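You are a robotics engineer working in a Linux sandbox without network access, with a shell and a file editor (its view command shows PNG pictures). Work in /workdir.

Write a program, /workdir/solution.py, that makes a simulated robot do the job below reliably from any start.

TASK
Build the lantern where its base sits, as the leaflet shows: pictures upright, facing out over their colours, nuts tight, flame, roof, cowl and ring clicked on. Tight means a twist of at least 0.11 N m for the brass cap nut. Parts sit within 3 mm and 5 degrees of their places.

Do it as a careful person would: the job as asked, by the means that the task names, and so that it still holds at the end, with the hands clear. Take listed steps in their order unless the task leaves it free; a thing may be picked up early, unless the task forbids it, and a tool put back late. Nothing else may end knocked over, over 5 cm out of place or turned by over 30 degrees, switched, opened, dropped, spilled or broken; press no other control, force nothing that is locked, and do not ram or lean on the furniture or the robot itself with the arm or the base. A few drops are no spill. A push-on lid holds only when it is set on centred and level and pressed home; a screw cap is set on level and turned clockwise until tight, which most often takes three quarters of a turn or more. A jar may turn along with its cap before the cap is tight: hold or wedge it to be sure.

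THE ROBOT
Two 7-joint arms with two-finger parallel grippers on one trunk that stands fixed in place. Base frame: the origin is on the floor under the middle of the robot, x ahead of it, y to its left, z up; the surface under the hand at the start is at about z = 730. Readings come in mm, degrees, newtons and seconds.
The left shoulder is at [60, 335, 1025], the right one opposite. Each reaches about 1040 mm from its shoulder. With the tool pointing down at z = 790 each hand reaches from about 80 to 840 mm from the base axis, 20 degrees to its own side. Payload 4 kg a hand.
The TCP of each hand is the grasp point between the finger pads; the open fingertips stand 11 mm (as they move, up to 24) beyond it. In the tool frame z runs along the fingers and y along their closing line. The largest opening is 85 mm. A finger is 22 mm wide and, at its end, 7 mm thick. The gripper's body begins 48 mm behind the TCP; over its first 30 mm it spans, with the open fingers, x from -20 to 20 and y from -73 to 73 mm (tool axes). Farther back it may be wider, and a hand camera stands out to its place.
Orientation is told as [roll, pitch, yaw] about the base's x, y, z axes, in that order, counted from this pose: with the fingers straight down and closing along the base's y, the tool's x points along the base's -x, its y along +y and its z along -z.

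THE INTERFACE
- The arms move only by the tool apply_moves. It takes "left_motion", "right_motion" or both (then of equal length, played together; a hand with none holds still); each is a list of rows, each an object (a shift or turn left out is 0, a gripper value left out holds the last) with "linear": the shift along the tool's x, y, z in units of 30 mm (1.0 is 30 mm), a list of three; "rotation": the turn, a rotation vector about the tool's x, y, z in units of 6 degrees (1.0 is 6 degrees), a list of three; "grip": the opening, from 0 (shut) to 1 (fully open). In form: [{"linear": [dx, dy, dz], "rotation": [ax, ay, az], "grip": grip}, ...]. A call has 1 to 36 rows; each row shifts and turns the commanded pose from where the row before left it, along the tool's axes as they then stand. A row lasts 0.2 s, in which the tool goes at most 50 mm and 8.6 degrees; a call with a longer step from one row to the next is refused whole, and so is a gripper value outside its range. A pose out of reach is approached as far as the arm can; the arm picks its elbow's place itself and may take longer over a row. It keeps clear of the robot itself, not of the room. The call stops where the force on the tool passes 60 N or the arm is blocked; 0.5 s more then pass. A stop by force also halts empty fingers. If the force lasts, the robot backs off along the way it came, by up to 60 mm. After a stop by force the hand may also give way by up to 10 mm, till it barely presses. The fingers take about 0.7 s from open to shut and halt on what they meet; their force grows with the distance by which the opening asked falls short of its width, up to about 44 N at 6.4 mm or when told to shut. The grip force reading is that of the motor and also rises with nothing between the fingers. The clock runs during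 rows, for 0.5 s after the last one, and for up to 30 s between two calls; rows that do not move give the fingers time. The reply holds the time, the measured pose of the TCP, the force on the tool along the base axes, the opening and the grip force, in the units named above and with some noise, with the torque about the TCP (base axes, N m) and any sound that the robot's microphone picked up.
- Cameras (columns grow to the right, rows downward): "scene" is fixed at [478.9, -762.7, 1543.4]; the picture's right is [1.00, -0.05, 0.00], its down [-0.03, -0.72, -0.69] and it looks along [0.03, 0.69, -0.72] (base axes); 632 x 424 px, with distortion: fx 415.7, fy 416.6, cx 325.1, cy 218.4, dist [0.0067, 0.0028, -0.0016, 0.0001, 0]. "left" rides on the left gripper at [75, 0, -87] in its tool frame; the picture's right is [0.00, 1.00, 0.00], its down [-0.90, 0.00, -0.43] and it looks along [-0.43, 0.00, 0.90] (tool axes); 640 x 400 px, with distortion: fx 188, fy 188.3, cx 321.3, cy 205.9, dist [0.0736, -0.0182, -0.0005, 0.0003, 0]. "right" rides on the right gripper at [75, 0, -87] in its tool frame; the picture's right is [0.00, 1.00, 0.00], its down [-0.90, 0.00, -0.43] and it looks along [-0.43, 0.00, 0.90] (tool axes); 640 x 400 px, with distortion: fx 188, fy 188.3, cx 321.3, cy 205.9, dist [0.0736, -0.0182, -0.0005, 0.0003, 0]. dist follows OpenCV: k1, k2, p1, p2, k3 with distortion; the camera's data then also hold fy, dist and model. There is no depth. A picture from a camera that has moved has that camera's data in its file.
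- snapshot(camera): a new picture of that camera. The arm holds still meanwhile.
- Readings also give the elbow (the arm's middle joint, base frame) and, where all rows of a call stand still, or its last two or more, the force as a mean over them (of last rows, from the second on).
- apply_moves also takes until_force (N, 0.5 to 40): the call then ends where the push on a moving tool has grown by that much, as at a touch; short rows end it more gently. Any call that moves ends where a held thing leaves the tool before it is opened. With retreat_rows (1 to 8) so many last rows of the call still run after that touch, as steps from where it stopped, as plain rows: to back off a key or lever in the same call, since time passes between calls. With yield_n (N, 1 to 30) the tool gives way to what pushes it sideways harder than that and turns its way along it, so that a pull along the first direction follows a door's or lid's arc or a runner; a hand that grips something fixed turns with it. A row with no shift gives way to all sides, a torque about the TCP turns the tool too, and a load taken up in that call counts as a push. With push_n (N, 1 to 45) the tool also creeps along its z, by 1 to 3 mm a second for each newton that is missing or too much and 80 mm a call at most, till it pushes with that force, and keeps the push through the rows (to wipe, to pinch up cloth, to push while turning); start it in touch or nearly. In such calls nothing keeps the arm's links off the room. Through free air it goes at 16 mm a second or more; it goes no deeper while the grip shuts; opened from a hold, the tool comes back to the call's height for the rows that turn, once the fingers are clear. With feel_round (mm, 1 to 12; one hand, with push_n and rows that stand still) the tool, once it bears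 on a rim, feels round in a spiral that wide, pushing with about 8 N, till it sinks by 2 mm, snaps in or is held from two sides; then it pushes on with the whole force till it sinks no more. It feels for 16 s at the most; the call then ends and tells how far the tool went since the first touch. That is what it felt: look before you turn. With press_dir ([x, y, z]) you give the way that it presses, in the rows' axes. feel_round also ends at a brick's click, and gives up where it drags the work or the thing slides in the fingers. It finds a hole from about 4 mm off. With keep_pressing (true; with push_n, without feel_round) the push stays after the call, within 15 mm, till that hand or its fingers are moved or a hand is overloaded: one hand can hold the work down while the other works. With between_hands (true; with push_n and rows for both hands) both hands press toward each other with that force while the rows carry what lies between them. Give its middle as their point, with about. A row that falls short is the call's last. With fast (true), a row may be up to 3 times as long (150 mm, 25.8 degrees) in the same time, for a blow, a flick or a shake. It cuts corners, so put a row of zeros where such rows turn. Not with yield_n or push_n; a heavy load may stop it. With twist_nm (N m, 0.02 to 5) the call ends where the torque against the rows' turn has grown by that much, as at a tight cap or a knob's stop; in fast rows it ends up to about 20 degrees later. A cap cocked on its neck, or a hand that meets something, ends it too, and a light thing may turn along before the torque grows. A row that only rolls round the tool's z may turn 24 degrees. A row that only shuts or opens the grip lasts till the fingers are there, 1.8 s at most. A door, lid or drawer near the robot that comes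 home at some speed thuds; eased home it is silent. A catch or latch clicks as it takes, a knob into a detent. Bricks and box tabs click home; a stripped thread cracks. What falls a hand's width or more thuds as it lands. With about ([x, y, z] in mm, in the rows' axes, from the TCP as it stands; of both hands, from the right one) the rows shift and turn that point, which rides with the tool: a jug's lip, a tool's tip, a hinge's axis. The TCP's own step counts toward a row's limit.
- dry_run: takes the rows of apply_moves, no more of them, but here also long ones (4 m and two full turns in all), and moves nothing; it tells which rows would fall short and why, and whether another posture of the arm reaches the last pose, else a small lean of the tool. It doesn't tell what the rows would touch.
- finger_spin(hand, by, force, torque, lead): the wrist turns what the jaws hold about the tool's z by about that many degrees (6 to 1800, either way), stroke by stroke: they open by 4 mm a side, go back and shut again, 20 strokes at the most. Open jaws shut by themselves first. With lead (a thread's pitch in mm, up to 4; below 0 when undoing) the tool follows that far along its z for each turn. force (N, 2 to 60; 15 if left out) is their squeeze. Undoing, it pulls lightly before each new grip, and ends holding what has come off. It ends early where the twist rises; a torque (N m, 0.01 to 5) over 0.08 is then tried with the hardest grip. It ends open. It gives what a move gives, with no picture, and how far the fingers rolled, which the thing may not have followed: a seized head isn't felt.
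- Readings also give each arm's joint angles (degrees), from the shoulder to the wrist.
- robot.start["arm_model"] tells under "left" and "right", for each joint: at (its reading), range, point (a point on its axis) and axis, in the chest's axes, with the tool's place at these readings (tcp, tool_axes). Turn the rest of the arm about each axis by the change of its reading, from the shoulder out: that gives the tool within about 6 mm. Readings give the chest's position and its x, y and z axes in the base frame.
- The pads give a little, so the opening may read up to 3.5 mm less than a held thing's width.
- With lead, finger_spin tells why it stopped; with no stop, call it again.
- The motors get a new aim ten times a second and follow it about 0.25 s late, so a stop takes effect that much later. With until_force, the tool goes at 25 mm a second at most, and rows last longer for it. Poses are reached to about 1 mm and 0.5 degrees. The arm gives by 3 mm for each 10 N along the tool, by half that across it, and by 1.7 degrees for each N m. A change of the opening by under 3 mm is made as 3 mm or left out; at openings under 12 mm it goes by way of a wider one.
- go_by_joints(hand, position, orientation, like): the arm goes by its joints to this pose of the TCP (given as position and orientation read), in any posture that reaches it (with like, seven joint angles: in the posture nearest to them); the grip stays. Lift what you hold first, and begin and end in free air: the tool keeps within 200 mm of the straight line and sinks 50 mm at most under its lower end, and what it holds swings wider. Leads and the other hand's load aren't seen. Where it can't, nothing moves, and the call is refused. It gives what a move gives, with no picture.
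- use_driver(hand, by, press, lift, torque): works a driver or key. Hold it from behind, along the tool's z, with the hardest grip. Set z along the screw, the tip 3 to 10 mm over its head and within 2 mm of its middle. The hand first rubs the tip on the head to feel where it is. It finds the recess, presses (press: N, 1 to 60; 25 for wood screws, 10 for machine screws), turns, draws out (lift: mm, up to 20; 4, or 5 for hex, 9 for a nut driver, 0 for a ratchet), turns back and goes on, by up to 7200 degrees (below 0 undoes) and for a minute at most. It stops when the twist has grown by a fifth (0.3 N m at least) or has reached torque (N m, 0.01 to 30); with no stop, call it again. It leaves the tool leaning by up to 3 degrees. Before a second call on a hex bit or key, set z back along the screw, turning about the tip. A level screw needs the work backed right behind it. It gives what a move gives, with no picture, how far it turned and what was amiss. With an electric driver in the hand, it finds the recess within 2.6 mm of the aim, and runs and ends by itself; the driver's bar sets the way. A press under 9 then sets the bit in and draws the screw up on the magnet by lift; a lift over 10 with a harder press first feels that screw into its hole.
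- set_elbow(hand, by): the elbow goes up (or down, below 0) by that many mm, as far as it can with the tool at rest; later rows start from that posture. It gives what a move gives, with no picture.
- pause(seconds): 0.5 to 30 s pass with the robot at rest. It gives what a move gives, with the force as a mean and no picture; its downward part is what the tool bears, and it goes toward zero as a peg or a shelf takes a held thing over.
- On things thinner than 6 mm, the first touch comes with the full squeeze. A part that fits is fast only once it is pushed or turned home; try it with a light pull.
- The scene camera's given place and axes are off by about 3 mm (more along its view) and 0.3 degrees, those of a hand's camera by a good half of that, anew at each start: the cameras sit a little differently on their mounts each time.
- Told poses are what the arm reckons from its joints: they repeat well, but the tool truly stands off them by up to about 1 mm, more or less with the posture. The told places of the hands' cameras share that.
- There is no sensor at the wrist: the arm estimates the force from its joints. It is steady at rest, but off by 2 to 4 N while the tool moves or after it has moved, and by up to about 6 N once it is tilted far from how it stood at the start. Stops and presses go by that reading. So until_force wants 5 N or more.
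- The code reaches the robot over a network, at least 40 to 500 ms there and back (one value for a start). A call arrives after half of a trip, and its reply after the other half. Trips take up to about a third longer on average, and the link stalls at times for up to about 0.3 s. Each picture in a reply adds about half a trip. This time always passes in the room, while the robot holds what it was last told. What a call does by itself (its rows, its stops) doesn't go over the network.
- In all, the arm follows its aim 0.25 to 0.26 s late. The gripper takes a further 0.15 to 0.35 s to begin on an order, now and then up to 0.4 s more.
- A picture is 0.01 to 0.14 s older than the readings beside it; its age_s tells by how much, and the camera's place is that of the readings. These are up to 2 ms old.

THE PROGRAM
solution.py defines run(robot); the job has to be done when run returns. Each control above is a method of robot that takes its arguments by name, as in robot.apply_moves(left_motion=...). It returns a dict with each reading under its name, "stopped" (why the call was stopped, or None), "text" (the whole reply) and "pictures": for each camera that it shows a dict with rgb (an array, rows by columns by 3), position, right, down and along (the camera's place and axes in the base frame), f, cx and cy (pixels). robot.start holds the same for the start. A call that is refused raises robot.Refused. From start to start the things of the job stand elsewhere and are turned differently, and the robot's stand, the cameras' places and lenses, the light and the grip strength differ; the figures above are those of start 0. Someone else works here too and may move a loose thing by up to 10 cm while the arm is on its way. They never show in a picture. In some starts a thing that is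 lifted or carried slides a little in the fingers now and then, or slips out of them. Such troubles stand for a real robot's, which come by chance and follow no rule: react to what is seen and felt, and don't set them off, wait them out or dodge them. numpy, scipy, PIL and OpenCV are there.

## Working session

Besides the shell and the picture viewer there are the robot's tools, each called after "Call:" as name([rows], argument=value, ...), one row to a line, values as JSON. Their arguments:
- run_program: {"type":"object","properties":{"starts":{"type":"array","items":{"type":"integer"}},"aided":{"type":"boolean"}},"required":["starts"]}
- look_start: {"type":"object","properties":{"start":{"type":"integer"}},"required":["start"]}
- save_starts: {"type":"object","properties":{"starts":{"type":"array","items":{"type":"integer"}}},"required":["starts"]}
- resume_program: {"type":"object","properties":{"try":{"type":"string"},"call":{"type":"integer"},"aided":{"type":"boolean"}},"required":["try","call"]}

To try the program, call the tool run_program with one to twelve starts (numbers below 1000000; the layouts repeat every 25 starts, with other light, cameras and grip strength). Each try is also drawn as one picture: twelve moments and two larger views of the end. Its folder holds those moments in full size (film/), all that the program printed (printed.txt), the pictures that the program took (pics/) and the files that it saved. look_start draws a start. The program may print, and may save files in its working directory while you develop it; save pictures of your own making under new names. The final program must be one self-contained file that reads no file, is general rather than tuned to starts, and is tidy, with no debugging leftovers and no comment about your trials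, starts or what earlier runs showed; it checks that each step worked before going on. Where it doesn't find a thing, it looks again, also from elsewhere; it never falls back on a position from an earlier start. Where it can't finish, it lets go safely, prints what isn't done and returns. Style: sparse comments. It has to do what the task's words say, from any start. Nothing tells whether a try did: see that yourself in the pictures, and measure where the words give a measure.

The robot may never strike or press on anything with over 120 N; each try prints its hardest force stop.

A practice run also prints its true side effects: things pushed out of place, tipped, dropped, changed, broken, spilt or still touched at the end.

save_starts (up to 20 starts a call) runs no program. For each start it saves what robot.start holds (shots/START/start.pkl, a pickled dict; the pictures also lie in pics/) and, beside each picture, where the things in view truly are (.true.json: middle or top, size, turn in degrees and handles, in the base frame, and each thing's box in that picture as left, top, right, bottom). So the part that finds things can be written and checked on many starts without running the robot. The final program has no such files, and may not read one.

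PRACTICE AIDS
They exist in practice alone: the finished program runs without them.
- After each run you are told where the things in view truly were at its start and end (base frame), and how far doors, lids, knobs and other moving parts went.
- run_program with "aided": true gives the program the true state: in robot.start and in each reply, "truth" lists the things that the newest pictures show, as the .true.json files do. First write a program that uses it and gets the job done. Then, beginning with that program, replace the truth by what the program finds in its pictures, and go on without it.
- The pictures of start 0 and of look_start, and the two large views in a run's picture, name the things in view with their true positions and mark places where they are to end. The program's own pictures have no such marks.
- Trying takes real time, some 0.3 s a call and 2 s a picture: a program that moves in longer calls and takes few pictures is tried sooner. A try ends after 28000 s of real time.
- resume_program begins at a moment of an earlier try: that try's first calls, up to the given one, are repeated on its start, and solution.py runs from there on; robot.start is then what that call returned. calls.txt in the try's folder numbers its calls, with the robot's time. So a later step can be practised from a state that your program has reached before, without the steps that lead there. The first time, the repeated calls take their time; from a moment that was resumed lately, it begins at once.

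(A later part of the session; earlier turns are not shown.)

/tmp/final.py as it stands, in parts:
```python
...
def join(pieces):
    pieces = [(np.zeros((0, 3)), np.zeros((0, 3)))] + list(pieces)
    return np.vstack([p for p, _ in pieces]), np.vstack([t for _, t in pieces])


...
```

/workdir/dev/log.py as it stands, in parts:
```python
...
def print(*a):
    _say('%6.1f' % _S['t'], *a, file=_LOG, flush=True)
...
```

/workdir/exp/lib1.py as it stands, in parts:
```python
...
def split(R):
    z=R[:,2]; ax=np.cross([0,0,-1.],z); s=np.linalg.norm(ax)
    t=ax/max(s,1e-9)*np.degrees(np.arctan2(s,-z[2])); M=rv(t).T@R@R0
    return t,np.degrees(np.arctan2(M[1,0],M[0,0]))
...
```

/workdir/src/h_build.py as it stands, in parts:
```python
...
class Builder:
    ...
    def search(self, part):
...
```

```bash
cd /workdir && cat src/h_build.py
```

```text
# ---------------------------------------------------------------- building

TABLE_HEIGHT = 730.0
# Places of the left hand over the base, with yaw and lean; the right hand mirrors them.
CALIBRATION_TOUR = [((-10, 70, 180), 90, 10), ((-85, 10, 180), 180, 0), ((-20, 0, 180), 180, 25),
                    ((-20, -40, 180), 270, -25)]
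SURVEY_TOURS = {'left': [((-190, 110, 180), 90, 0), ((-200, 260, 180), 90, 10), ((-100, 400, 180), 120, 15),
                         ((60, 240, 190), 180, 30), ((80, 60, 190), 180, 35)],
                'right': [((80, -130, 180), 180, 35), ((30, -450, 160), 180, 20), ((-130, -450, 160), 180, 10),
                          ((-190, -300, 160), 270, 0), ((-190, -130, 170), 270, 0)]}
SEARCH_ORDER = (FRAME, ROOF, POST, CUP, COWL, BATTERY, FLAME, BODY, RING, NUT)
SEARCH_OFFSETS = [(0, 0, 0), (50, 60, -10), (-30, -70, 0)]
RETRY_OFFSETS = [(0, 0), (0, 0), (0, 0.7), (0, -0.7), (1, 0), (-1, 0), (0, 1.4), (0, -1.4)]


class Builder:
    def __init__(self, robot):
        self.robot = robot
        self.arms = [Arm(robot, 'left'), Arm(robot, 'right')]
        self.scene = None

    def other(self, arm):
        return self.arms[arm is self.arms[0]]

    def space(self, arm, extra=()):
        return Space(self.scene, [*self.scene.known(arm.part), self.other(arm).hand, *extra])

    def move(self, arm, goal, gap=None):
        space = self.space(arm)
        path = space.route(arm, goal, gap or arm.gap)
        if not arm.manages(path):
            for roll in 0, -50, 50:
                if arm.manages(way_up := space.route(arm, arm.aloft(arm.aim @ turn(roll * Z)), arm.gap)):
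                    break
            arm.follow(way_up)
            arm.unfold(arm.aloft(goal))
            path = space.route(arm, goal, gap or arm.gap)
        arm.follow(path, gap)

    def take_station(self, arm, poses, space):
        """Moves the open hand to the first of the poses that it has a plain way to; tells whether there was one."""
        for pose in itertools.islice(poses, 15):
            with contextlib.suppress(NoWay):
                path = space.route(arm, pose, FULL_GAP)
                if arm.strain(np.array(path)).max() < 2.5 + arm.strain(path[0]) and arm.manages(path):
                    arm.follow(path, FULL_GAP)
                    return True
        return False

    def park(self, arm):
        if apart(arm.aim, arm.rest)[0] > 20:
            self.move(arm, arm.rest)
        if arm.tangled:
            arm.unfold(arm.rest)

    def call_up(self, arm):
        self.park(self.other(arm))
        if arm.tangled:
            self.park(arm)

    def look_from(self, arm, pose):
        self.move(arm, arm.eased(pose), FULL_GAP)
        return arm.look()

    # ------------------------------------------------------------ looking

    def find_site(self):
        for ahead, aside in (420, -120), (340, 40), (520, -60):
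            for arm in self.arms:
                arm.unfold(tool_pose(arm.shoulder + (ahead, aside * arm.sign, -10), 180, 15))
            views = [arm.look() for arm in self.arms]
            site = find_base(views, TABLE_HEIGHT - TABLE)
            if site is not None:
                return site
        raise Mishap('the base is not in sight')

    def calibrate(self, arm):
        self.call_up(arm)
        for rise in 0, 15, 30:
            middle = self.scene.site[:3, 3] + rise * Z
            views = [self.look_from(arm, tool_pose(middle + np.multiply(place, (1, arm.sign, 1)), yaw * arm.sign, lean))
                     for place, yaw, lean in CALIBRATION_TOUR]
            guesses = [self.scene.site, find_base(views[1:3], self.scene.site[2, 3])]
            arm.mount, site, support = max((calibrate(views, guess) for guess in guesses if guess is not None),
                                           key=lambda result: result[2])
            if support > 0.55:
                board = carry(site, plane(BOARD_LOW, BOARD_HIGH, 10, BOARD))
                arm.grey = np.median(np.vstack([sample(v.tint, v.project(board))[v.shows(board)] for v in views]), 0)
                return site, views
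        raise Mishap(f'the {arm.side} camera does not make out the base')

    def tour(self, arm, offset=0, extra=()):
        self.call_up(arm)
        views = []
        for place, yaw, lean in [*SURVEY_TOURS[arm.side], *extra]:
            pose = tool_pose(carry(self.scene.site, place) + offset, yaw, lean)
            while self.space(arm).room(hand_shape(FULL_GAP), arm.eased(pose)) < ROOMY:
                pose = shift(-10, 0, 15) @ pose
            views.append(self.look_from(arm, pose))
        return views

    def survey(self):
        """Finds the base, calibrates both cameras on it and finds the parts."""
        self.scene, views, sites = Scene(self.find_site()), [], []
        for arm in self.arms:
            site, seen = self.calibrate(arm)
            sites.append(site)
            views += seen + self.tour(arm)
        site = shift(np.mean(sites, 0)[:3, 3]) @ turn(bearing(np.mean(sites, 0)[:3, 0]) * Z)
        for arm, own in zip(self.arms, sites):
            arm.bias = site[:3, 3] - own[:3, 3]
            arm.aim = arm.pose
        self.scene = Scene(site)
        for offset in SEARCH_OFFSETS[::-1]:
            if self.scene.sort_panels(views):
                break
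            views += self.tour(self.arms[0], offset)
        else:
            raise Mishap('the pictures on the panels cannot be made out')
        self.discover(views)

    def discover(self, views, kinds=SEARCH_ORDER):
        for kind in kinds:
            missing = [part for part in self.scene.parts if part.shape is kind and part.pose is None]
            if missing:
                self.scene.discover(missing, views)

    def search(self, part):
        for offset in SEARCH_OFFSETS:
            views = []
            for arm in self.arms:
                round_base = [((x, 50 * arm.sign, 210), 180, lean) for x, lean in [(-190, 10), (20, 30)]]
                views += self.tour(arm, offset, round_base)
            self.discover(views)
            if part.pose is not None:
                return
        raise Lost(f'the {part.name} is nowhere in sight')

    def inspect(self, part, wary=False):
        """Pictures of a part from different sides: close ones, or wary ones from outside all that it may stand in."""
        radius, views = part.shape.radius, []
        targets = circle(60 if wary else 0.6 * radius, part.centre, 99)[0]
        zone = Thing(Shape(cylinder(170, TABLE, min(2 * radius, 125))), shift(*part.centre[:2], self.scene.site[2, 3]))
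        through = [part, zone] if wary else [part]

        def bother(pose):
            return np.inf if novelty(part, pose, views) < 15 else 0 if wary else edgewise(part, pose) / 2

        for arm in sorted(self.arms, key=lambda arm: norm(arm.shoulder - part.centre)):
            for slant in (45, 45, 10)[len(views):]:
                self.call_up(arm)
                space, lines = self.space(arm, through[1:]), [part.centre - view.eye for view in views]
                poses = space.viewpoints(arm, targets, through, (170 if wary else 100) + radius, slant, lines, bother)
                if not self.take_station(arm, poses, space):
                    break
                views.append(arm.look())
        if not views:
            raise Mishap(f'no camera gets near the {part.name}')
        return views

    def track_down(self, part):
        """Looks for a part round where it was last known to be, and then everywhere."""
        if part.pose is not None:
            views = self.inspect(part, wary=True)
            score, pose = self.scene.trace(part, views, 190) if part.shape in BOXES else (0, None)
            if score < 0.47 and part.shape is not PANEL:
                score, pose = self.scene.recognise(part, views, part.spot)
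                part.pose = pose if score > 0.6 else None
                self.discover(views, [part.shape])
            else:
                part.pose = pose
        if part.pose is None:
            self.search(part)

    def locate(self, part):
        """Makes sure of a loose part's pose, searching for it if it is not where it was."""
        for _ in range(3):
            sought = part.astray or part.pose is None
            if sought:
                self.track_down(part)
            score, pose = self.scene.examine(part, self.inspect(part))
            part.astray = score < 0.42
            if not part.astray:
                part.pose = max(pose @ part.shape.flips, key=lambda pose: pose[2, 2])
                part.inspected = True
                return
            if sought and part.shape is not PANEL:
                part.refuted.append(part.pose)
                part.pose = None
        raise Mishap(f'the {part.name} cannot be made out')

    def sight(self, arm, helper, afresh=False):
        """Measures the held part and its mates in the same pictures; returns its seat as the mates truly stand.

        Afresh, it adds a picture from elsewhere and sets the earlier measurements aside.
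        """
        arm.come_to_rest()
        part, views = arm.part, [hand.look() for hand in (arm, helper) if hand]
        if afresh and helper and self.post_helper(arm, views[1:]):
            arm.come_to_rest()
            views.append(helper.look())
            arm.hold = arm.first_hold
        things = self.scene.known(None, part.seat[:3, 3], 200) + [Thing(finger_shape(round(arm.gap)), arm.pose)]
        for view in views:
            self.scene.anchor(view, part.mates, things)
        for mate in part.mates:
            mate.pose = fit(mate.shape, mate.seat, views, (0.8, 0.8, 0.4, 0.5, 0.5, 2.5), 2.5,
                            others=[thing for thing in things if thing is not mate])[0]
        tool, others = shift(views[0].offset) @ arm.pose, [thing for thing in things if thing is not part]
        pads = shift(carry(tool, (fingertip(arm.gap) - 10) * Z)) @ turn((bearing(tool[:3, 1]) - 90) * Z)
        arm.hold = inverse(tool) @ fit_held(part.shape, tool @ arm.hold, views, others, pads)
        part.pose = arm.pose @ arm.hold
        return shift(-views[0].offset) @ true_seat(part)

    # ------------------------------------------------------------ handling

    def plan(self, part, things=None):
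        """A transfer of the part straight to its seat, or None."""
        if part.pose[2, 2] < 0.8:
            return None
        space = Space(self.scene, things or self.scene.known(part))
        goals = [part.seat @ repeat for repeat in part.shape.repeats]
        return plan_transfer(self.arms, part, goals, space, part.sunk, part.entry)

    def pick(self, part, transfer):
        arm, kind = transfer.arm, part.shape
        part.tried.append(part.pose @ transfer.grip)
        self.call_up(arm)
        ready = arm.eased(withdrawn(part.pose @ transfer.grip, 45))
        self.move(arm, ready, transfer.opening)
        view, others, part.certain = arm.look(), self.scene.known(part, part.centre, 150), False
        if len(visible_edges(view, kind, part.pose, others)[0]) > 30:
            pose, support = fit(kind, part.pose, [view], (2, 2, 0.2, 0.5, 0.5, 3), 3.5, others=others)
            if support < 0.2:
                raise Mishap(f'the {part.name} has moved')
            part.pose = pose
        part.origin, tool = part.pose, part.pose @ transfer.grip
        arm.follow([withdrawn(tool, 28)], step=10)
        if not self.take_hold(arm, tool, transfer.thickness, transfer.width - transfer.thickness):
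            arm.set_gap(transfer.opening)
            arm.follow([ready], step=15)
            raise Mishap(f'the fingers missed the {part.name}')
        missed = local(arm.pose, tool[:3, 3]) * (1, 0, 1)
        arm.part = part
        arm.hold = arm.first_hold = shift(missed) @ inverse(transfer.lifted)
        self.lift(arm)

    def take_hold(self, arm, tool, width, skew=0):
        """Feels down to the tool pose and shuts the fingers; tells whether they hold something of this width."""
        arm.width = width
        if not arm.approach(tool):
            return False
        arm.set_gap(0)
        return abs(arm.gap - width - skew) < min(3.2, width / 2) + skew

    def lift(self, arm):
        """Draws the held part straight up, clear of its stand or its seat."""
        part, tool = arm.part, arm.aim
        across, up = np.split(local(part.seat, part.pose[:3, 3]), [2])
        height = max(part.entry + 5 - up[0], 5) if norm(across) < 10 else 25
        if norm(across) < 10 and not arm.feel(raised(tool, height), 5, 12):
            raise Mishap(f'the {part.name} is stuck')
        way, space = [raised(tool, height), arm.eased(raised(tool, height + 20))], self.space(arm)
        while len(way) < 10 and space.room(part.shape, way[-1] @ arm.hold) < 2:
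            way.append(arm.eased(raised(way[-1], 15)))
        arm.follow(way, step=12)

    def release(self, arm):
        way, gap = [arm.eased(withdrawn(arm.aim, height)) for height in (20, 45)], arm.width + 10
        if arm.part and Space(self.scene, [arm.part]).passage(gap, way) < 1:
            gap += 22
        arm.part = None
        arm.set_gap(gap)
        arm.follow(way, step=12)

    def put_down(self, arm, goal):
        part, tool = arm.part, goal @ inverse(arm.hold)
        for stand in self.scene.stands:
            if norm((carry(goal, part.shape.centre) - stand.centre)[:2]) < stand.shape.half[0] / 2 + 3:
                part.origin = next((square for square in stand.seat @ QUARTERS if apart(square, goal)[1] < 10), goal)
                with part.bound_for(stand, part.origin):
                    self.insert(arm)
                part.certain = True
                return
        self.move(arm, arm.eased(raised(tool, 42)))
        if arm.feel(raised(tool, 4), 5):
            arm.feel(raised(tool, -0.5), 1)
        arm.follow([arm.pose])
        self.release(arm)

    def post_helper(self, arm, views=()):
        """Brings the free hand's camera to where it sees the held part and its mates from a side new to the views."""
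        helper, part = self.other(arm), arm.part
        self.park(helper)  # coming from its rest, it has a way back
        wide, _, high = part.shape.corners.max(0)
        targets = carry(part.pose, [(x * wide, 0, z) for x in (-0.8, 0, 0.8) for z in (-20, 0, high / 3, high / 1.5)])
        lowered = Thing(arm.hand.shape, part.seat @ inverse(arm.hold))
        space = Space(self.scene, self.scene.known() + [arm.hand, lowered])
        bones = cKDTree(np.vstack([arm.bones(arm.pose), arm.bones(lowered.pose)]))

        def bother(pose):
            berth = bones.query(helper.bones(pose))[0].min()
            if berth < 160 or novelty(part, pose, views) < 30:
                return np.inf
            return max(220 - berth, 0) / 40 + edgewise(part, pose)

        poses = space.viewpoints(helper, targets, [part, lowered], 110 + 0.6 * part.shape.radius, 65,
                                 [part.centre - carry(arm.pose, CAMERA_AT)], bother)
        return helper if self.take_station(helper, poses, space) else None

    def lower(self, arm, seat):
        """Slides the held part down to its seat; returns how far above that it stops."""
        legs = [(arm.part.entry - 17, 1.2), (10, 5)] if arm.part.guided else []
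        for height, step in legs + [(-14, 1.3)]:
            descent = (arm.aim @ arm.hold)[2, 3] - seat[2, 3] - height
            if descent > 0.5 and not arm.feel(raised(arm.aim, -descent), step):
                break
        return arm.part.pose[2, 3] - seat[2, 3]

    def insert(self, arm):
        part, snug = arm.part, min(0.4 * arm.part.entry, 3)

        def over(seat, height):
            return raised(seat, part.entry + height) @ inverse(arm.hold)

        self.move(arm, arm.eased(over(true_seat(part), 30)))
        helper = self.post_helper(arm)
        for attempt, offset in enumerate(RETRY_OFFSETS):
            seat = self.sight(arm, helper, afresh=attempt > 0)
            aimed = over(seat @ shift(*offset, 0), 2.5)
            if not arm.approach(aimed, arm.hold[:3, 3]):
                arm.follow([raised(arm.pose, 10)] * 2)
                arm.approach(raised(aimed, arm.pose[2, 3] - aimed[2, 3] - 7), arm.hold[:3, 3])
            proud = self.lower(arm, seat)
            if proud > snug and part.shape is not PANEL:
                arm.feel_round()
                proud = self.lower(arm, seat)
            if snug < proud < 25:
                proud = self.lower(arm, self.sight(arm, helper))
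            if proud < (25 if part.guided else snug + 0.5):
                self.release(arm)
                views = [hand.look() for hand in (arm, helper) if hand] if proud < 3.5 else self.inspect(part)
                return self.confirm(part, part.seat, views)
            arm.feel(raised(arm.pose, max(part.entry + 7 - proud, 7)), 5, 12)
        raise Mishap(f'the {part.name} does not go home')

    def confirm(self, part, seat, views):
        """Checks in pictures that a part that was let go sits in its seat."""
        guesses = [(raised(seat, proud), (1.5, 1.5, 2, 1.5, 1.5, 3), proud / 500)
                   for proud in range(0, 1 + 24 * part.guided, 4)]
        part.pose, support = best_fit(part.shape, guesses, views, self.scene.known(part, part.centre, 200))
        if support < 0.3 or norm(carry(seat, part.shape.centre) - part.centre) > 5:
            raise Mishap(f'the {part.name} is not seen in its seat')
        part.pose = seat

    def grip_seated(self, part, width, height):
        """Grips a seated part with the fingertips at this height on it, as upright as an arm can; returns that arm."""
        options = []
        for arm, lean in itertools.product(self.arms, range(-20, 21)):
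            grip = backed(tool_pose((height + abs(lean) / 5) * Z, 0, lean), fingertip(width))
            tools = part.pose @ part.shape.repeats @ grip
            costs = abs(lean) + effort(arm, tools, 3) + np.abs(arm.posture(tools)[2]) / 200
            options.append((costs.min(), arm, tools[costs.argmin()]))
        _, arm, tool = min(options, key=lambda option: option[0])
        self.call_up(arm)
        self.move(arm, arm.eased(raised(tool, 45)), width + 12)
        arm.follow([arm.eased(raised(tool, 25))], step=10)
        if not self.take_hold(arm, tool, width):
            self.release(arm)
            part.placed = False
            raise Mishap(f'the {part.name} is not in its seat')
        return arm

    def press(self, part):
        if not any('snap' in arm.sounds for arm in self.arms):
            arm = self.grip_seated(part, part.knob[0], part.knob[1] + 1.5)
            arm.bear_down()
            self.release(arm)
            if 'snap' not in arm.sounds:
                part.placed = False
                raise Mishap(f'the {part.name} did not click')
        for arm in self.arms:
            arm.sounds = ''

    def tighten(self, nut):
        arm = self.grip_seated(nut, NUT.pinch.width, 3)
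        for _ in range(7):
            arm.call('finger_spin', hand=arm.side, by=1500, force=20, torque=0.16, lead=PITCH / 2)
            slipped_at = re.findall(r'at about ([\d.]+) N m', arm.reply['text'])
            tight = 'rose to the torque' in arm.reply['text'] or any(float(twist) >= 0.13 for twist in slipped_at)
            if tight or arm.gap < arm.width or arm.outstretched:
                break
        self.release(arm)
        nut.pose = raised(nut.seat, -THREAD)
        if not tight:
            raise Mishap('a cap nut is not tight yet')
        self.confirm(nut, nut.pose, [arm.look()])

    def recover(self):
        """Puts back what a hand still holds and brings both hands clear, the upper one first."""
        for arm in sorted(self.arms, key=lambda arm: (arm.part is not None, -arm.wrist(arm.pose)[2])):
            if arm.part:
                self.lift(arm)
                self.put_down(arm, arm.part.origin)
            try:
                self.park(arm)
            except Mishap:
                arm.feel(arm.eased(raised(backed(arm.aim, 30), 30)), 5, 15)
                self.park(arm)

    def fallen(self, part):
        """Where to look first for a part that has slipped out."""
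        for pose in part.origin, part.seat:
            if norm((part.centre - carry(pose, part.shape.centre))[:2]) < 15:
                return pose
        back = 40 * unit((part.origin - part.pose)[:3, 3] * (1, 1, 0))
        return self.scene.laid(part.shape, shift(-part.pose[:3, 3]) @ part.pose, part.centre + back)

    def set_aside(self, part):
        space, options = Space(self.scene, self.scene.known(part)), []
        for part.pose in part.pose @ part.shape.flips:
            if transfer := plan_detour(self.arms, part, space):
                options.append((transfer, part.pose))
        if not options:
            raise Mishap(f'the {part.name} cannot be reached')
        transfer, part.pose = min(options, key=lambda option: option[0].cost)
        self.pick(part, transfer)
        self.put_down(transfer.arm, transfer.goal)

    def clear_ahead(self, part):
        """Moves a part out while it can be had, if the lantern would hem it in by the time it is due."""
        def cost(things):
            transfer = self.plan(part, things) or plan_detour(self.arms, part, Space(self.scene, things))
            return transfer.cost if transfer else np.inf

        if part.pose is None or norm(local(self.scene.site, part.centre) - 50 * X) > 200:
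            return
        if not part.inspected:
            self.locate(part)
        index = self.scene.parts.index(part)
        built = [Thing(earlier.shape, earlier.seat) for earlier in self.scene.parts[:index]]
        left = [later for later in self.scene.parts[index + 1:] if later.pose is not None]
        if cost(self.scene.jig + built + left) > max(cost(self.scene.known(part)) + 0.2, 3):
            self.locate(part)
            if plan_detour(self.arms, part, Space(self.scene, self.scene.known(part))):
                self.set_aside(part)

    def install(self, part):
        while not part.placed:
            if not part.certain:
                self.locate(part)
            seats = part.seat @ part.shape.repeats
            if not part.knob and any(np.less(apart(part.pose, seat), (2, 8)).all() for seat in seats):
                part.placed = True
            elif transfer := self.plan(part):
                part.seat = transfer.goal
                self.pick(part, transfer)
                self.insert(transfer.arm)
                part.placed = True
            elif part.detours < 6:
                part.detours += 1
                self.set_aside(part)
            else:
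                raise Lost(f'the {part.name} offers no grip')
        if part.shape is NUT:
            self.tighten(part)
        if part.knob:
            self.press(part)
        part.done = True

    def persist(self, step, part, tries=12):
        for attempt in range(tries):
            try:
                if attempt:
                    self.recover()
                return step(part)
            except Mishap as mishap:
                print(f'Trouble: {mishap}.')
                if isinstance(mishap, Slipped):
                    part.pose, part.astray, part.tried, part.refuted = self.fallen(part), True, [], []
        raise Lost(f'the {part.name} could not be fitted')

    def build(self):
        self.survey()
        parts = self.scene.parts
        for previous, part in zip(parts[-1:] + parts, parts):
            if part.shape in (CUP, POST, PANEL) and previous.shape is not part.shape:
                for late in parts:
                    if late.shape in (NUT, COWL, RING):
                        self.persist(self.clear_ahead, late)
            self.persist(self.install, part)

    def stand_back(self):
        """Ends with both hands empty and clear; a part that cannot be put back is set down where it is."""
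        for attempt in range(4 if self.scene else 0):
            try:
                for arm in self.arms:
                    if arm.part and attempt > 1:
                        arm.feel(raised(arm.aim, -300), 5)
                        self.release(arm)
                return self.recover()
            except Mishap as mishap:
                print(f'Trouble: {mishap}.')


def novelty(part, tool, views):
    """Angle at the part between the camera of a tool pose and the nearest of the views."""
    return min((angle(carry(tool, CAMERA_AT) - part.centre, view.eye - part.centre) for view in views), default=180)


def edgewise(part, tool):
    """Cost of a tool pose whose camera sees little of a panel's faces."""
    sight = unit(local(part.pose, carry(tool, CAMERA_AT)) - part.shape.centre)
    return 9 * (1 - sight[1] ** 2) ** 3 if part.shape is PANEL else 0


def true_seat(part):
    """The part's seat, moved as its mates stand off theirs where it meets them."""
    if not part.mates:
        return part.seat
    middle, foot = carry(part.seat, part.shape.centre), carry(part.seat, part.shape.corners)[:, 2].min()
    mouth = shift(*middle[:2], foot + part.entry) @ turn((bearing(part.seat[:3, 1]) - 90) * Z)
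    nominal = np.array([np.clip(local(mouth, mate.seat[:3, 3]), -46, 46) * X for mate in part.mates])
    actual = np.array([carry(inverse(mouth) @ mate.pose @ inverse(mate.seat) @ mouth, point)
                       for mate, point in zip(part.mates, nominal)])
    levers = nominal[:, 0] - nominal[:, 0].mean()
    skew = np.degrees(actual[:, 1] @ levers / (levers @ levers + 1))
    return mouth @ shift(*actual.mean(0)[:2], 0) @ turn(skew * Z) @ inverse(mouth) @ part.seat


def run(robot):
    builder = Builder(robot)
    try:
        builder.build()
    except (Mishap, Lost) as trouble:
        print(f'Stopped: {trouble}.')
    builder.stand_back()
    left = [part.name for part in builder.scene.parts if not part.done] if builder.scene else ['everything']
    print('Not done: ' + ', '.join(left) + '.' if left else 'The lantern is built.')
```

```bash
cd /workdir && cat dev/log.py | head -120; cat tools/smoke.py | head -80; ls runs | sed 's/_start.*//' | sort | uniq -c | tail -15
```

```text
# ================================================================ development logging (not in the final program)
import os, pickle, time, traceback, sys
np.set_printoptions(precision=1, suppress=True, linewidth=200)
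_T0 = time.time(); _LOG = open('log.txt', 'w'); _say = print
_START = int(os.getcwd().split('start')[-1]) if 'start' in os.getcwd() else -1
_S = {'b': None, 'n': 0, 't': 0, 'stack': [], 'truth': []}
def print(*a):
    _say('%6.1f' % _S['t'], *a, file=_LOG, flush=True)
_KN = {id(v): k for k, v in list(globals().items()) if isinstance(v, Kind)}
def _pz(pose): return '%s t%.1f@%.0f' % (pose[:3, 3], angle(pose[:3, 2], Z), bearing(pose[:3, 2]))
def _truth(part):
    tt = [t for t in _S['truth'] or [] if part.name in t['name'] and 'centre' in t]
    if not tt or part.pose is None: return ''
    t = min(tt, key=lambda t: norm(t['centre'] - part.centre))
    return 'TRUE-est %s tilt %s/%.1f yaw %s' % (t['centre'] - part.centre, t.get('tilt'), angle(part.pose[:3, 2], Z), t.get('yaw'))
_call = Arm.call
class _Stop(BaseException): pass
LIMIT, REAL = 3900, 7000
def _logged_call(self, control, **k):
    before = self.reply
    if _S['t'] > LIMIT or time.time() - _T0 > REAL: raise _Stop()
    try:
        return _call(self, control, **k)
    finally:
        r, h = self.reply, self.side
        if r is not before:
            old, _S['t'], _S['truth'] = _S['truth'] or [], r['time'], r.get('truth')
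            held = [a.part.name for a in _S['b'].arms if a.part]
            for a, b in zip(old, _S['truth'] or []):
                if a['name'] == b['name'] and not any(n in a['name'] for n in held) and norm(np.subtract(a['centre'], b['centre'])) > 4: print('MOVED', a['name'], a['centre'], b['centre'], b.get('tilt'), '/'.join(_S['stack']))
            ex = [l for l in r['text'].split('\n') if l and not l.startswith(('time', 'left_', 'right_', 'chest', 'left joints', 'right joints'))]
            rows = k.get(h + '_motion', [])
            o = {a: b for a, b in k.items() if a not in (h + '_motion', 'press_dir', 'position', 'orientation', 'like', 'hand')}
            print('   ', h[0], '/'.join(_S['stack'][-1:]), len(rows) or control, o or '', self.pose[:3, 3], np.array(r[h + '_orientation']), 'F', np.array(r[h + '_contact_force']),
                  'M', r[h + '_moment'], 'g', r[h + '_finger_gap'], r[h + '_grasp_force'], 'q', np.round(r[h + '_joint angles']).astype(int), *ex)
Arm.call = _logged_call
def _look(self):
    r = self.robot.snapshot(camera=self.side); p = dict(r['pictures'][self.side]); v = View(p, self)
    _S['truth'] = r.get('truth'); _S['n'] += 1; v.n = _S['n']; sc = _S['b'].scene
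    p['rgb'] = cv2.imencode('.png', p['rgb'], [cv2.IMWRITE_PNG_COMPRESSION, 1])[1]
    os.makedirs('v', exist_ok=True)
    pickle.dump(dict(picture=p, side=self.side, pose=self.pose, gap=self.gap, bias=self.bias, mount=self.mount, grey=self.grey, truth=r.get('truth'), tag=list(_S['stack']),
                     site=sc and sc.site, poses=sc and [q.pose for q in sc.parts], seats=sc and [q.seat for q in sc.parts], time=_S['t'],
                     arms=[(a.pose, a.gap, a.part and sc.parts.index(a.part), a.hold) for a in _S['b'].arms]), open('v/%d.pkl' % v.n, 'wb'))
    print('    look', v.n, self.side[0], '/'.join(_S['stack']))
    return v
Arm.look = _look
_fit = fit
def fit(shape, pose, views, *a, **k):
    out = _fit(shape, pose, views, *a, **k)
    if _S['stack'] and _S['stack'][-1] not in ('recognise', 'held', 'best', 'trace'):
        print('  fit', _KN.get(id(shape)), [v.n for v in views], 'sup %.2f' % out[1], 'd', out[0][:3, 3] - pose[:3, 3], 'rot', rotation_vector(out[0] @ inverse(pose)), '->', _pz(out[0]), 'off', *[v.offset for v in views if v.offset.any()])
        pickle.dump((_KN.get(id(shape)), [(v.n, v.pose) for v in views], pose, out, list(_S['stack'])), open('fits.pkl', 'ab'))
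    return out
_held = fit_held
def fit_held(shape, pose, views, *a):
    _S['stack'].append('held'); t0 = time.process_time()
    try: out = _held(shape, pose, views, *a)
    finally: _S['stack'].pop()
    sup = _fit(shape, out, views, [0.01] * 6, 1, others=a[0])[1]
    print('  held', _KN.get(id(shape)), [v.n for v in views], 'sup %.2f' % sup, 'd', out[:3, 3] - pose[:3, 3], 'rot', rotation_vector(out @ inverse(pose)), 'off', *[v.offset for v in views], 'cpu %.0f' % (time.process_time() - t0))
    pickle.dump((_KN.get(id(shape)), [(v.n, v.pose) for v in views], pose, (out, sup), list(_S['stack'])), open('fits.pkl', 'ab'))
    return out
_best = best_fit
def best_fit(kind, guesses, views, *a):
    if _S['stack'][-1] in ('held', 'trace'): return _best(kind, guesses, views, *a)
    _S['stack'].append('best')
    try: out = _best(kind, guesses, views, *a)
    finally: _S['stack'].pop()
    pose = guesses[0][0]
    print('  fit', _KN.get(id(kind)), [v.n for v in views], 'sup %.2f' % out[1], 'd', out[0][:3, 3] - pose[:3, 3], 'rot', rotation_vector(out[0] @ inverse(pose)))
    pickle.dump((_KN.get(id(kind)), [(v.n, v.pose) for v in views], pose, out, list(_S['stack'])), open('fits.pkl', 'ab'))
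    return out
def _wrap(cls, name, after=None):
    if not hasattr(cls, name): return
    f = getattr(cls, name)
    def g(self, *a, **k):
        _S['stack'].append(name); t0 = time.process_time()
        try:
            out = f(self, *a, **k)
        finally:
            _S['stack'].pop()
        if after: after(self, out, time.process_time() - t0, *a, **k)
        return out
    setattr(cls, name, g)
def _rec(self, out, dt, part, views, spot, *a, **k):
    print('  recognise', part.name, [v.n for v in views], spot, k or '', 'score %.2f' % out[0], carry(out[1], part.shape.centre), 'tilt %.0f' % angle(out[1][:3, 2], Z), 'cpu %.0f' % dt)
    pickle.dump((_KN.get(id(part.shape)), [(v.n, v.pose) for v in views], spot, out[::-1], _S['stack'] + ['recognise']), open('fits.pkl', 'ab'))
def _surv(self, out, dt):
    print('SITE', _pz(self.scene.site), 'yaw %.2f' % bearing(self.scene.site[:3, 0]), [(a.bias, a.mount[:3, 3]) for a in self.arms], 'cpu %.0f' % dt)
    pickle.dump([p.pose for p in self.scene.parts], open('found.pkl', 'wb'))
    for p in self.scene.parts: print('FOUND', p.name, None if p.pose is None else '%s %.0f' % (p.centre, angle(p.pose[:3, 2], Z)))
def _pick(self, out, dt, part, t):
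    print('PICKED', part.name, t.arm.side, 'cost %.1f' % t.cost, 'width', t.width, 'open', t.opening, 'lean %.0f->%.0f' % (angle((part.origin @ t.grip)[:3, 2], -Z), angle((t.goal @ t.grip)[:3, 2], -Z)), _truth(part))
def _sight(self, out, dt, arm, *a, **k):
    print('SIGHT', arm.part.name, 'part', _pz(arm.part.pose), 'seat', _pz(out), 'yaw %.1f/%.1f' % (bearing(arm.part.pose[:3, 0]), bearing(out[:3, 0])), _truth(arm.part))
_wrap(Scene, 'trace', lambda s, o, dt, part, views, w: print('  trace', part.name, [v.n for v in views], w, 'score %.2f' % o[0], carry(o[1], part.shape.centre), 'tilt %.0f yaw %.0f normal %.0f' % (angle(o[1][:3, 2], Z), bearing(-o[1][:3, 0]), angle(o[1][:3, 1], Z)), 'cpu %.0f' % dt))
_wrap(Scene, 'recognise', _rec); _wrap(Builder, 'survey', _surv); _wrap(Builder, 'pick', _pick); _wrap(Builder, 'sight', _sight)
_wrap(Builder, 'locate', lambda s, o, dt, part, *a: print('LOCATED', part.name, part.centre, 'cpu %.0f' % dt, _truth(part)))
_wrap(Builder, 'lower', lambda s, o, dt, arm, *a: print('LOWERED', arm.part.name, 'proud %.1f' % o, _truth(arm.part)))
_wrap(Builder, 'install', lambda s, o, dt, part: print('DONE', part.name, 'real %d' % (time.time() - _T0), _truth(part)))
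_wrap(Arm, 'bear_down'); _wrap(Arm, 'unfold', lambda s, o, dt, *a: print('UNFOLDED', s.side, '/'.join(_S['stack'])))
def _manages(self, poses):
    t0 = time.time(); rows = rows_through([self.aim] + poses[:-1:1 + len(poses) // 35] + poses[-1:])
    text = self.robot.dry_run(**{self.side + '_motion': rows})['text']; _S['dry'] = _S.get('dry', 0) + time.time() - t0
    if 'fall short' in text: print('SHORT', self.side, '/'.join(_S['stack']), len(rows), text[-170:], 'real %d' % _S['dry'])
    return 'fall short' not in text
Arm.manages = _manages
for _n in 'calibrate tour search track_down inspect release put_down post_helper insert tighten recover set_aside park move lift confirm press grip_seated'.split(): _wrap(Builder, _n)
_persist = Builder.persist
TRIES = 6
def _go_on(self, step, part, **k):
    try:
        return _persist(self, step, part, TRIES)
    except Exception as e:
        print('GAVE UP', part.name, e if isinstance(e, (Mishap, Lost)) else traceback.format_exc()); _say('GAVE UP', part.name)
        _S['fails'] = _S.get('fails', 0) + 1
        if _S['fails'] > GO_ON: raise _Stop()
"""Runs the dev build (solution.py) on the fake robot; real perception code is executed once per kind, results ignored."""
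import sys,os,time; sys.path.insert(0,'/workdir/tools')
import fake,pickle,numpy as np
n=int(sys.argv[1]) if len(sys.argv)>1 else 8
os.makedirs(f'/tmp/smoke_start{n}',exist_ok=True); os.chdir(f'/tmp/smoke_start{n}')
G={'__name__':'sol'}; exec(compile(open('/workdir/solution.py').read(),'/workdir/solution.py','exec'),G)
poses=pickle.load(open(f'/workdir/tools/found{n}.pkl','rb')); site=fake.shift(660,-25+fake.Y0.get(n,0),759)
r=fake.Robot(n); B,S=G['Builder'],G['Scene']; seen={}
def once(f,result,k=2):
    def g(*a,**kw):
        seen[f]=seen.get(f,0)+1
        if seen[f]<=k: f(*a,**kw)
        return result(*a,**kw)
    return g
G['find_base']=once(G['find_base'],lambda *a:site); G['calibrate']=once(G['calibrate'],lambda *a:(np.eye(4),site,0.8))
fn='_fit' if '_fit' in G else 'fit'; G[fn]=once(G[fn],lambda s,p,*a,**k:(p,0.8),150)
def disc(self,parts,views):
    for p in parts: p.pose=poses[self.parts.index(p)]
def sp(self,views):
    for p,k in zip([p for p in self.parts if p.mark],(2,1,0,3)): p.pose=site@G['RACKS'][k]; p.certain=True
    return True
S.discover=once(S.discover,disc); S.sort_panels=once(S.sort_panels,sp); S.recognise=once(S.recognise,lambda s,p,*a,**k:(0.8,np.eye(4) if p.pose is None else p.pose),20)
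O=list(pickle.load(open('/workdir/tools/lean_b.pkl','rb')).values())
S.trace=once(S.trace,lambda s,p,v,w:(0.8,fake.shift(0,fake.Y0.get(n,0),0)@O[6+seen[TR]%2] if w>100 and p.mark else p.pose)) if (TR:=S.trace) else 0
S.anchor=once(S.anchor,lambda s,v,*a:setattr(v,'offset',np.zeros(3)),30)
pick,init=B.take_hold,B.__init__
def p2(s,a,t,w,*k): r.width=w; return pick(s,a,t,w,*k)
def i2(s,robot): r.b=s; init(s,robot)
B.take_hold,B.__init__=p2,i2
G['run'](r); print('sim',int(r.t),'calls',r.n,'pics',r.pics)
if os.path.exists('log.txt'): os.system('grep -A12 -E "Traceback|Trouble|GAVE" log.txt | cut -c1-200 | head -40; grep -c DONE log.txt')
     12 015
     12 016
     12 017
     12 018
      1 019
      1 020
     12 021
     12 022
     12 023
     12 024
      1 025
      1 026
     12 027
      4 028
     12 029
```

```bash
cd /workdir && grep -h "ring" runs/029_start*/log.txt | cut -c1-170 | head -60
```

```text
  96.2   recognise ring [3, 15, 11] [823.   60.7 738.2]  score 0.36 [837.9  66.7 735.9] tilt 99 cpu 3
  96.2   recognise ring [12, 6, 13] [ 649.  -161.3  747.2]  score 0.39 [ 649.4 -158.   765.3] tilt 0 cpu 1
  96.2   recognise ring [8, 15, 7] [472.   27.7 747.2]  score 0.50 [457.8  15.9 745.7] tilt 106 cpu 3
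  96.2   recognise ring [9, 7, 8] [475.  156.7 747.2]  score 0.34 [471.6 158.7 765.3] tilt 0 cpu 3
  96.2   recognise ring [7, 9, 8] [517.  255.7 747.2]  score 0.38 [515.9 256.1 765.3] tilt 1 cpu 1
  96.2 FOUND ring [457.8  15.9 745.7] 106
2012.8   recognise ring [209, 210, 211] [457.8  15.9 745.7]  score 0.49 [457.5  14.3 745.1] tilt 101 cpu 3
2012.8   recognise ring [209, 210, 211] [457.5  14.3 745.1]  score 0.54 [458.5  15.3 743.8] tilt 110 cpu 6
2012.8 LOCATED ring [458.5  15.3 743.8] cpu 9 
2042.2 PICKED ring right cost 6.1 width 17.8 open 35.8 lean 47->63 
2091.9   recognise ring [213, 214, 215] [515.7  71.6 769.2]  score 0.28 [515.9  86.3 765.3] tilt 0 cpu 1
2091.9   recognise ring [213, 214, 215] [515.7  71.6 769.2]  score 0.28 [515.9  86.3 765.3] tilt 0 cpu 4
2112.0   recognise ring [216, 217, 218] [515.7  71.6 769.2]  score 0.28 [515.8  85.5 765.2] tilt 1 cpu 1
2112.0   recognise ring [216, 218, 217] [517.   90.7 747.2]  score 0.67 [516.7 107.2 745.4] tilt 101 cpu 1
2125.9   recognise ring [219, 220, 221] [516.7 107.2 745.4]  score 0.70 [517.6 107.4 745.7] tilt 101 cpu 1
2125.9 LOCATED ring [517.6 107.4 745.7] cpu 10 
2144.0 PICKED ring left cost 5.2 width 17.8 open 35.8 lean 37->63 
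2177.3   recognise ring [223, 224, 225] [ 514.9 -312.8  768.2]  score 0.64 [ 512.3 -310.1  766.5] tilt 0 cpu 1
2177.3 LOCATED ring [ 512.3 -310.1  766.5] cpu 1 
2191.3 PICKED ring right cost 1.2 width 4.4 open 22.4 lean 27->27 
2213.9 SIGHT ring part [659.6 -24.4 996. ] t0.3@-159 seat [660.8 -22.8 959.1] t0.0@0 yaw -90.1/-89.9 
2225.6 LOWERED ring proud 1.0 
2256.8 DONE ring real 3381 
  97.0   recognise ring [3, 12, 6] [ 762.7 -160.4  747.5]  score 0.36 [ 762.6 -159.9  765.7] tilt 0 cpu 3
  97.0   recognise ring [13, 20, 19] [ 504.7 -325.4  747.5]  score 0.36 [ 502.4 -326.6  765.5] tilt 1 cpu 1
  97.0   recognise ring [6, 7, 20] [ 480.7 -151.4  747.5]  score 0.34 [ 477.1 -151.2  765.6] tilt 0 cpu 3
  97.0   recognise ring [13, 15, 4] [666.7  -7.4 747.5]  score 0.59 [667.9 -22.9 745.2] tilt 100 cpu 1
  97.0   recognise ring [7, 9, 8] [531.7 151.6 747.5]  score 0.40 [529.4 151.8 765.6] tilt 0 cpu 1
  97.0   recognise ring [15, 8, 11] [654.7 -40.4 738.5]  score 0.57 [668.8 -24.  746.7] tilt 94 cpu 3
  97.0   recognise ring [7, 8, 11] [687.7 -40.4 738.5]  score 0.58 [668.3 -24.3 747.5] tilt 91 cpu 3
  97.0 FOUND ring [667.9 -22.9 745.2] 100
 225.5   recognise ring [28, 29, 30] [667.9 -22.9 745.2]  score 0.66 [667.8 -24.2 748.6] tilt 90 cpu 3
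 225.5 LOCATED ring [667.8 -24.2 748.6] cpu 3 
2006.8   recognise ring [195, 196, 197] [667.8 -24.2 748.6]  score 0.66 [667.7 -24.1 747.9] tilt 89 cpu 3
2006.8 LOCATED ring [667.7 -24.1 747.9] cpu 4 
2025.9 PICKED ring right cost 8.8 width 17.8 open 35.8 lean 10->1 
2054.4   recognise ring [199, 200, 201] [ 587.4 -437.1  748.8]  score 0.70 [ 588.4 -436.4  746.1] tilt 101 cpu 1
2054.4 LOCATED ring [ 588.4 -436.4  746.1] cpu 1 
2068.2 PICKED ring right cost 4.5 width 40.4 open 58.4 lean 47->54 
2103.4   recognise ring [203, 204, 205] [606.7 126.3 767.7]  score 0.67 [607.1 126.6 766.2] tilt 0 cpu 1
2103.4 LOCATED ring [607.1 126.6 766.2] cpu 1 
2119.7 PICKED ring left cost 2.1 width 4.4 open 22.4 lean 45->45 
2141.8 SIGHT ring part [ 660.7 -125.7  995. ] t0.1@18 seat [ 659.7 -125.3  957.8] t0.0@0 yaw 90.5/90.0 
2153.2 LOWERED ring proud 0.8 
2187.9 DONE ring real 3292 
 106.2   recognise ring [15, 3, 4] [604.  163.  746.9]  score 0.62 [621.2 165.6 744.8] tilt 100 cpu 1
 106.2 FOUND ring [621.2 165.6 744.8] 100
 155.8   recognise ring [21, 22, 23] [621.2 165.6 744.8]  score 0.72 [620.9 166.8 744.9] tilt 100 cpu 1
 155.8 LOCATED ring [620.9 166.8 744.9] cpu 2 
2252.3   recognise ring [221, 222, 223] [620.9 166.8 744.9]  score 0.71 [620.8 167.6 745.3] tilt 100 cpu 1
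2252.3 LOCATED ring [620.8 167.6 745.3] cpu 2 
2275.2 PICKED ring right cost 9.3 width 17.8 open 35.8 lean 17->17 
2300.7   recognise ring [225, 226, 227] [ 542.9 -276.4  746.7]  score 0.69 [ 543.4 -279.1  745.4] tilt 101 cpu 1
2300.7 LOCATED ring [ 543.4 -279.1  745.4] cpu 1 
2318.5 PICKED ring right cost 4.4 width 40.4 open 58.4 lean 47->54 
2323.0 Trouble: the ring slipped out.
2345.8   recognise ring [229, 230, 231] [531.3 -76.3 761. ]  score 0.26 [519.7 -69.7 744.5] tilt 100 cpu 1
2345.8   recognise ring [229, 231, 230] [508.  -53.  746.9]  score 0.65 [501.1 -37.  744.7] tilt 101 cpu 1
2361.7   recognise ring [232, 233, 234] [501.1 -37.  744.7]  score 0.66 [500.7 -36.2 745.1] tilt 101 cpu 1
2361.7 LOCATED ring [500.7 -36.2 745.1] cpu 4 
```

```bash
cd /workdir && cat > /tmp/ringseq.py <<'E'
import glob,re,collections
C=collections.Counter()
for f in sorted(glob.glob('runs/0[12]*_start*/log.txt')):
    n=int(f[5:8])
    if n<18: continue
    ev=[]
    for l in open(f):
        m=re.search(r'PICKED ring (\w+) cost ([\d.]+) width ([\d.]+) .*lean (\d+)->(\d+)',l)
        if m: ev.append(('P',m[3],m[2],m[4],m[5]))
        elif 'Trouble' in l and 'ring' in l: ev.append(('T',l.split('Trouble: ')[1].strip()))
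        elif 'DONE ring' in l: ev.append(('D',))
    for a,b in zip(ev,ev[1:]):
        if a[0]=='P' and a[1]!='4.4':
            kind='up' if int(a[3])+int(a[4])>85 else 'cross'
            C[a[1],kind,(b[0],b[1] if len(b)>1 else '')]+=1
for k,v in sorted(C.items()): print(k,v)
E
python /tmp/ringseq.py
```

```text
('17.8', 'cross', ('P', '17.8')) 8
('17.8', 'cross', ('P', '40.4')) 11
('17.8', 'cross', ('T', 'the fingers missed the ring.')) 1
('17.8', 'cross', ('T', 'the ring slipped out.')) 3
('17.8', 'up', ('P', '17.8')) 6
('17.8', 'up', ('P', '4.4')) 4
('17.8', 'up', ('P', '40.4')) 4
('17.8', 'up', ('T', 'the fingers missed the ring.')) 1
('17.8', 'up', ('T', 'the ring slipped out.')) 1
('40.4', 'up', ('P', '4.4')) 33
('40.4', 'up', ('P', '40.4')) 1
('40.4', 'up', ('T', 'the ring slipped out.')) 4
```

```bash
cd /workdir && cat > /tmp/ringseq2.py <<'E'
import glob,re,collections
for f in sorted(glob.glob('runs/0[12]*_start*/log.txt')):
    n=int(f[5:8])
    if n<18: continue
    ev=[]
    for l in open(f):
        m=re.search(r'PICKED ring (\w+) cost ([\d.]+) width ([\d.]+) .*lean (\d+)->(\d+)',l)
        if m: ev.append(f'{m[1][0]}{m[3]}({m[2]},{m[4]}>{m[5]})')
        elif 'Trouble' in l and 'ring' in l: ev.append('SLIP' if 'slip' in l else 'MISS' if 'missed' in l else l.split('Trouble: ')[1].strip())
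        elif 'DONE ring' in l: ev.append('D')
    if len(ev)>3: print(f[5:-8],' '.join(ev))
E
python /tmp/ringseq2.py
```

```text
018_start324 SLIP MISS MISS D
022_start504 r17.8(10.0,17>28) SLIP r17.8(9.6,7>8) r17.8(5.7,34>66) r17.8(14.5,12>13) r17.8(6.4,34>66) r17.8(17.7,2>1) r17.8(7.4,34>66) r17.8(22.7,7>8)
022_start507 r17.8(7.5,10>10) SLIP r17.8(9.7,2>1) r17.8(11.6,6>8) r17.8(5.3,38>63) r17.8(16.2,10>10) r17.8(6.3,38>63) r17.8(20.4,11>1) r17.8(7.3,38>63)
022_start510 r17.8(8.3,13>13) SLIP r17.8(9.9,7>8) r40.4(4.9,38>63) r4.4(1.8,18>18) D
023_start601 r17.8(8.7,10>1) r40.4(4.4,46>54) l4.4(2.1,45>45) D
023_start605 l17.8(9.4,19>19) l40.4(4.4,56>45) l4.4(2.0,36>36) D
023_start614 r17.8(4.4,22>63) l17.8(5.3,34>66) r40.4(4.2,55>45) r4.4(1.6,9>9) D
023_start615 r17.8(7.7,16>8) r40.4(4.5,46>54) r4.4(2.1,18>18) D
023_start624 l17.8(5.2,38>63) SLIP MISS r40.4(4.6,38>63) r4.4(1.1,27>27) D
027_start801 r17.8(8.8,10>1) r40.4(4.5,47>54) SLIP r40.4(4.7,37>63) r4.4(0.8,9>9) D
027_start804 r17.8(7.1,22>35) l40.4(3.9,46>54) r4.4(1.3,27>27) D
027_start805 r17.8(9.2,16>17) r40.4(4.4,47>54) l4.4(1.7,9>9) D
027_start814 r17.8(4.5,23>63) l40.4(4.7,38>63) l4.4(1.3,27>27) D
027_start820 r17.8(5.2,38>63) l40.4(6.0,33>66) r4.4(1.1,18>18) D
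027_start821 r17.8(7.6,3>1) r40.4(4.4,38>63) l4.4(1.7,37>36) D
028_start800 MISS r17.8(7.2,48>66) l4.4(1.2,27>27) l4.4(1.5,27>27) D
028_start810 l17.8(5.3,35>66) r40.4(5.4,41>60) r4.4(1.8,18>18) r4.4(2.0,27>27) D
029_start800 r17.8(6.1,47>63) l17.8(5.2,37>63) r4.4(1.2,27>27) D
029_start801 r17.8(8.8,10>1) r40.4(4.5,47>54) l4.4(2.1,45>45) D
029_start805 r17.8(9.3,17>17) r40.4(4.4,47>54) SLIP l40.4(4.6,47>54) l4.4(1.1,19>18) D
029_start807 r40.4(4.7,46>54) SLIP r40.4(7.1,44>57) l4.4(2.0,45>45) D
029_start809 SLIP l40.4(4.4,64>36) SLIP l40.4(4.8,56>45) l4.4(1.9,36>36) D
029_start810 MISS l40.4(3.9,36>63) l4.4(1.4,27>27) D
029_start815 r17.8(7.7,9>1) r40.4(4.6,39>63) r4.4(1.8,18>18) D
029_start819 r17.8(7.3,22>21) MISS MISS l40.4(4.3,64>36) l4.4(1.6,9>9) D
029_start822 r40.4(3.7,55>54) r40.4(5.8,55>60) r4.4(1.5,27>27) the ring is not seen in its seat. l4.4(1.0,27>27) D
029_start824 l17.8(5.3,34>66) MISS r40.4(4.0,47>54) r4.4(1.8,9>9) D
```

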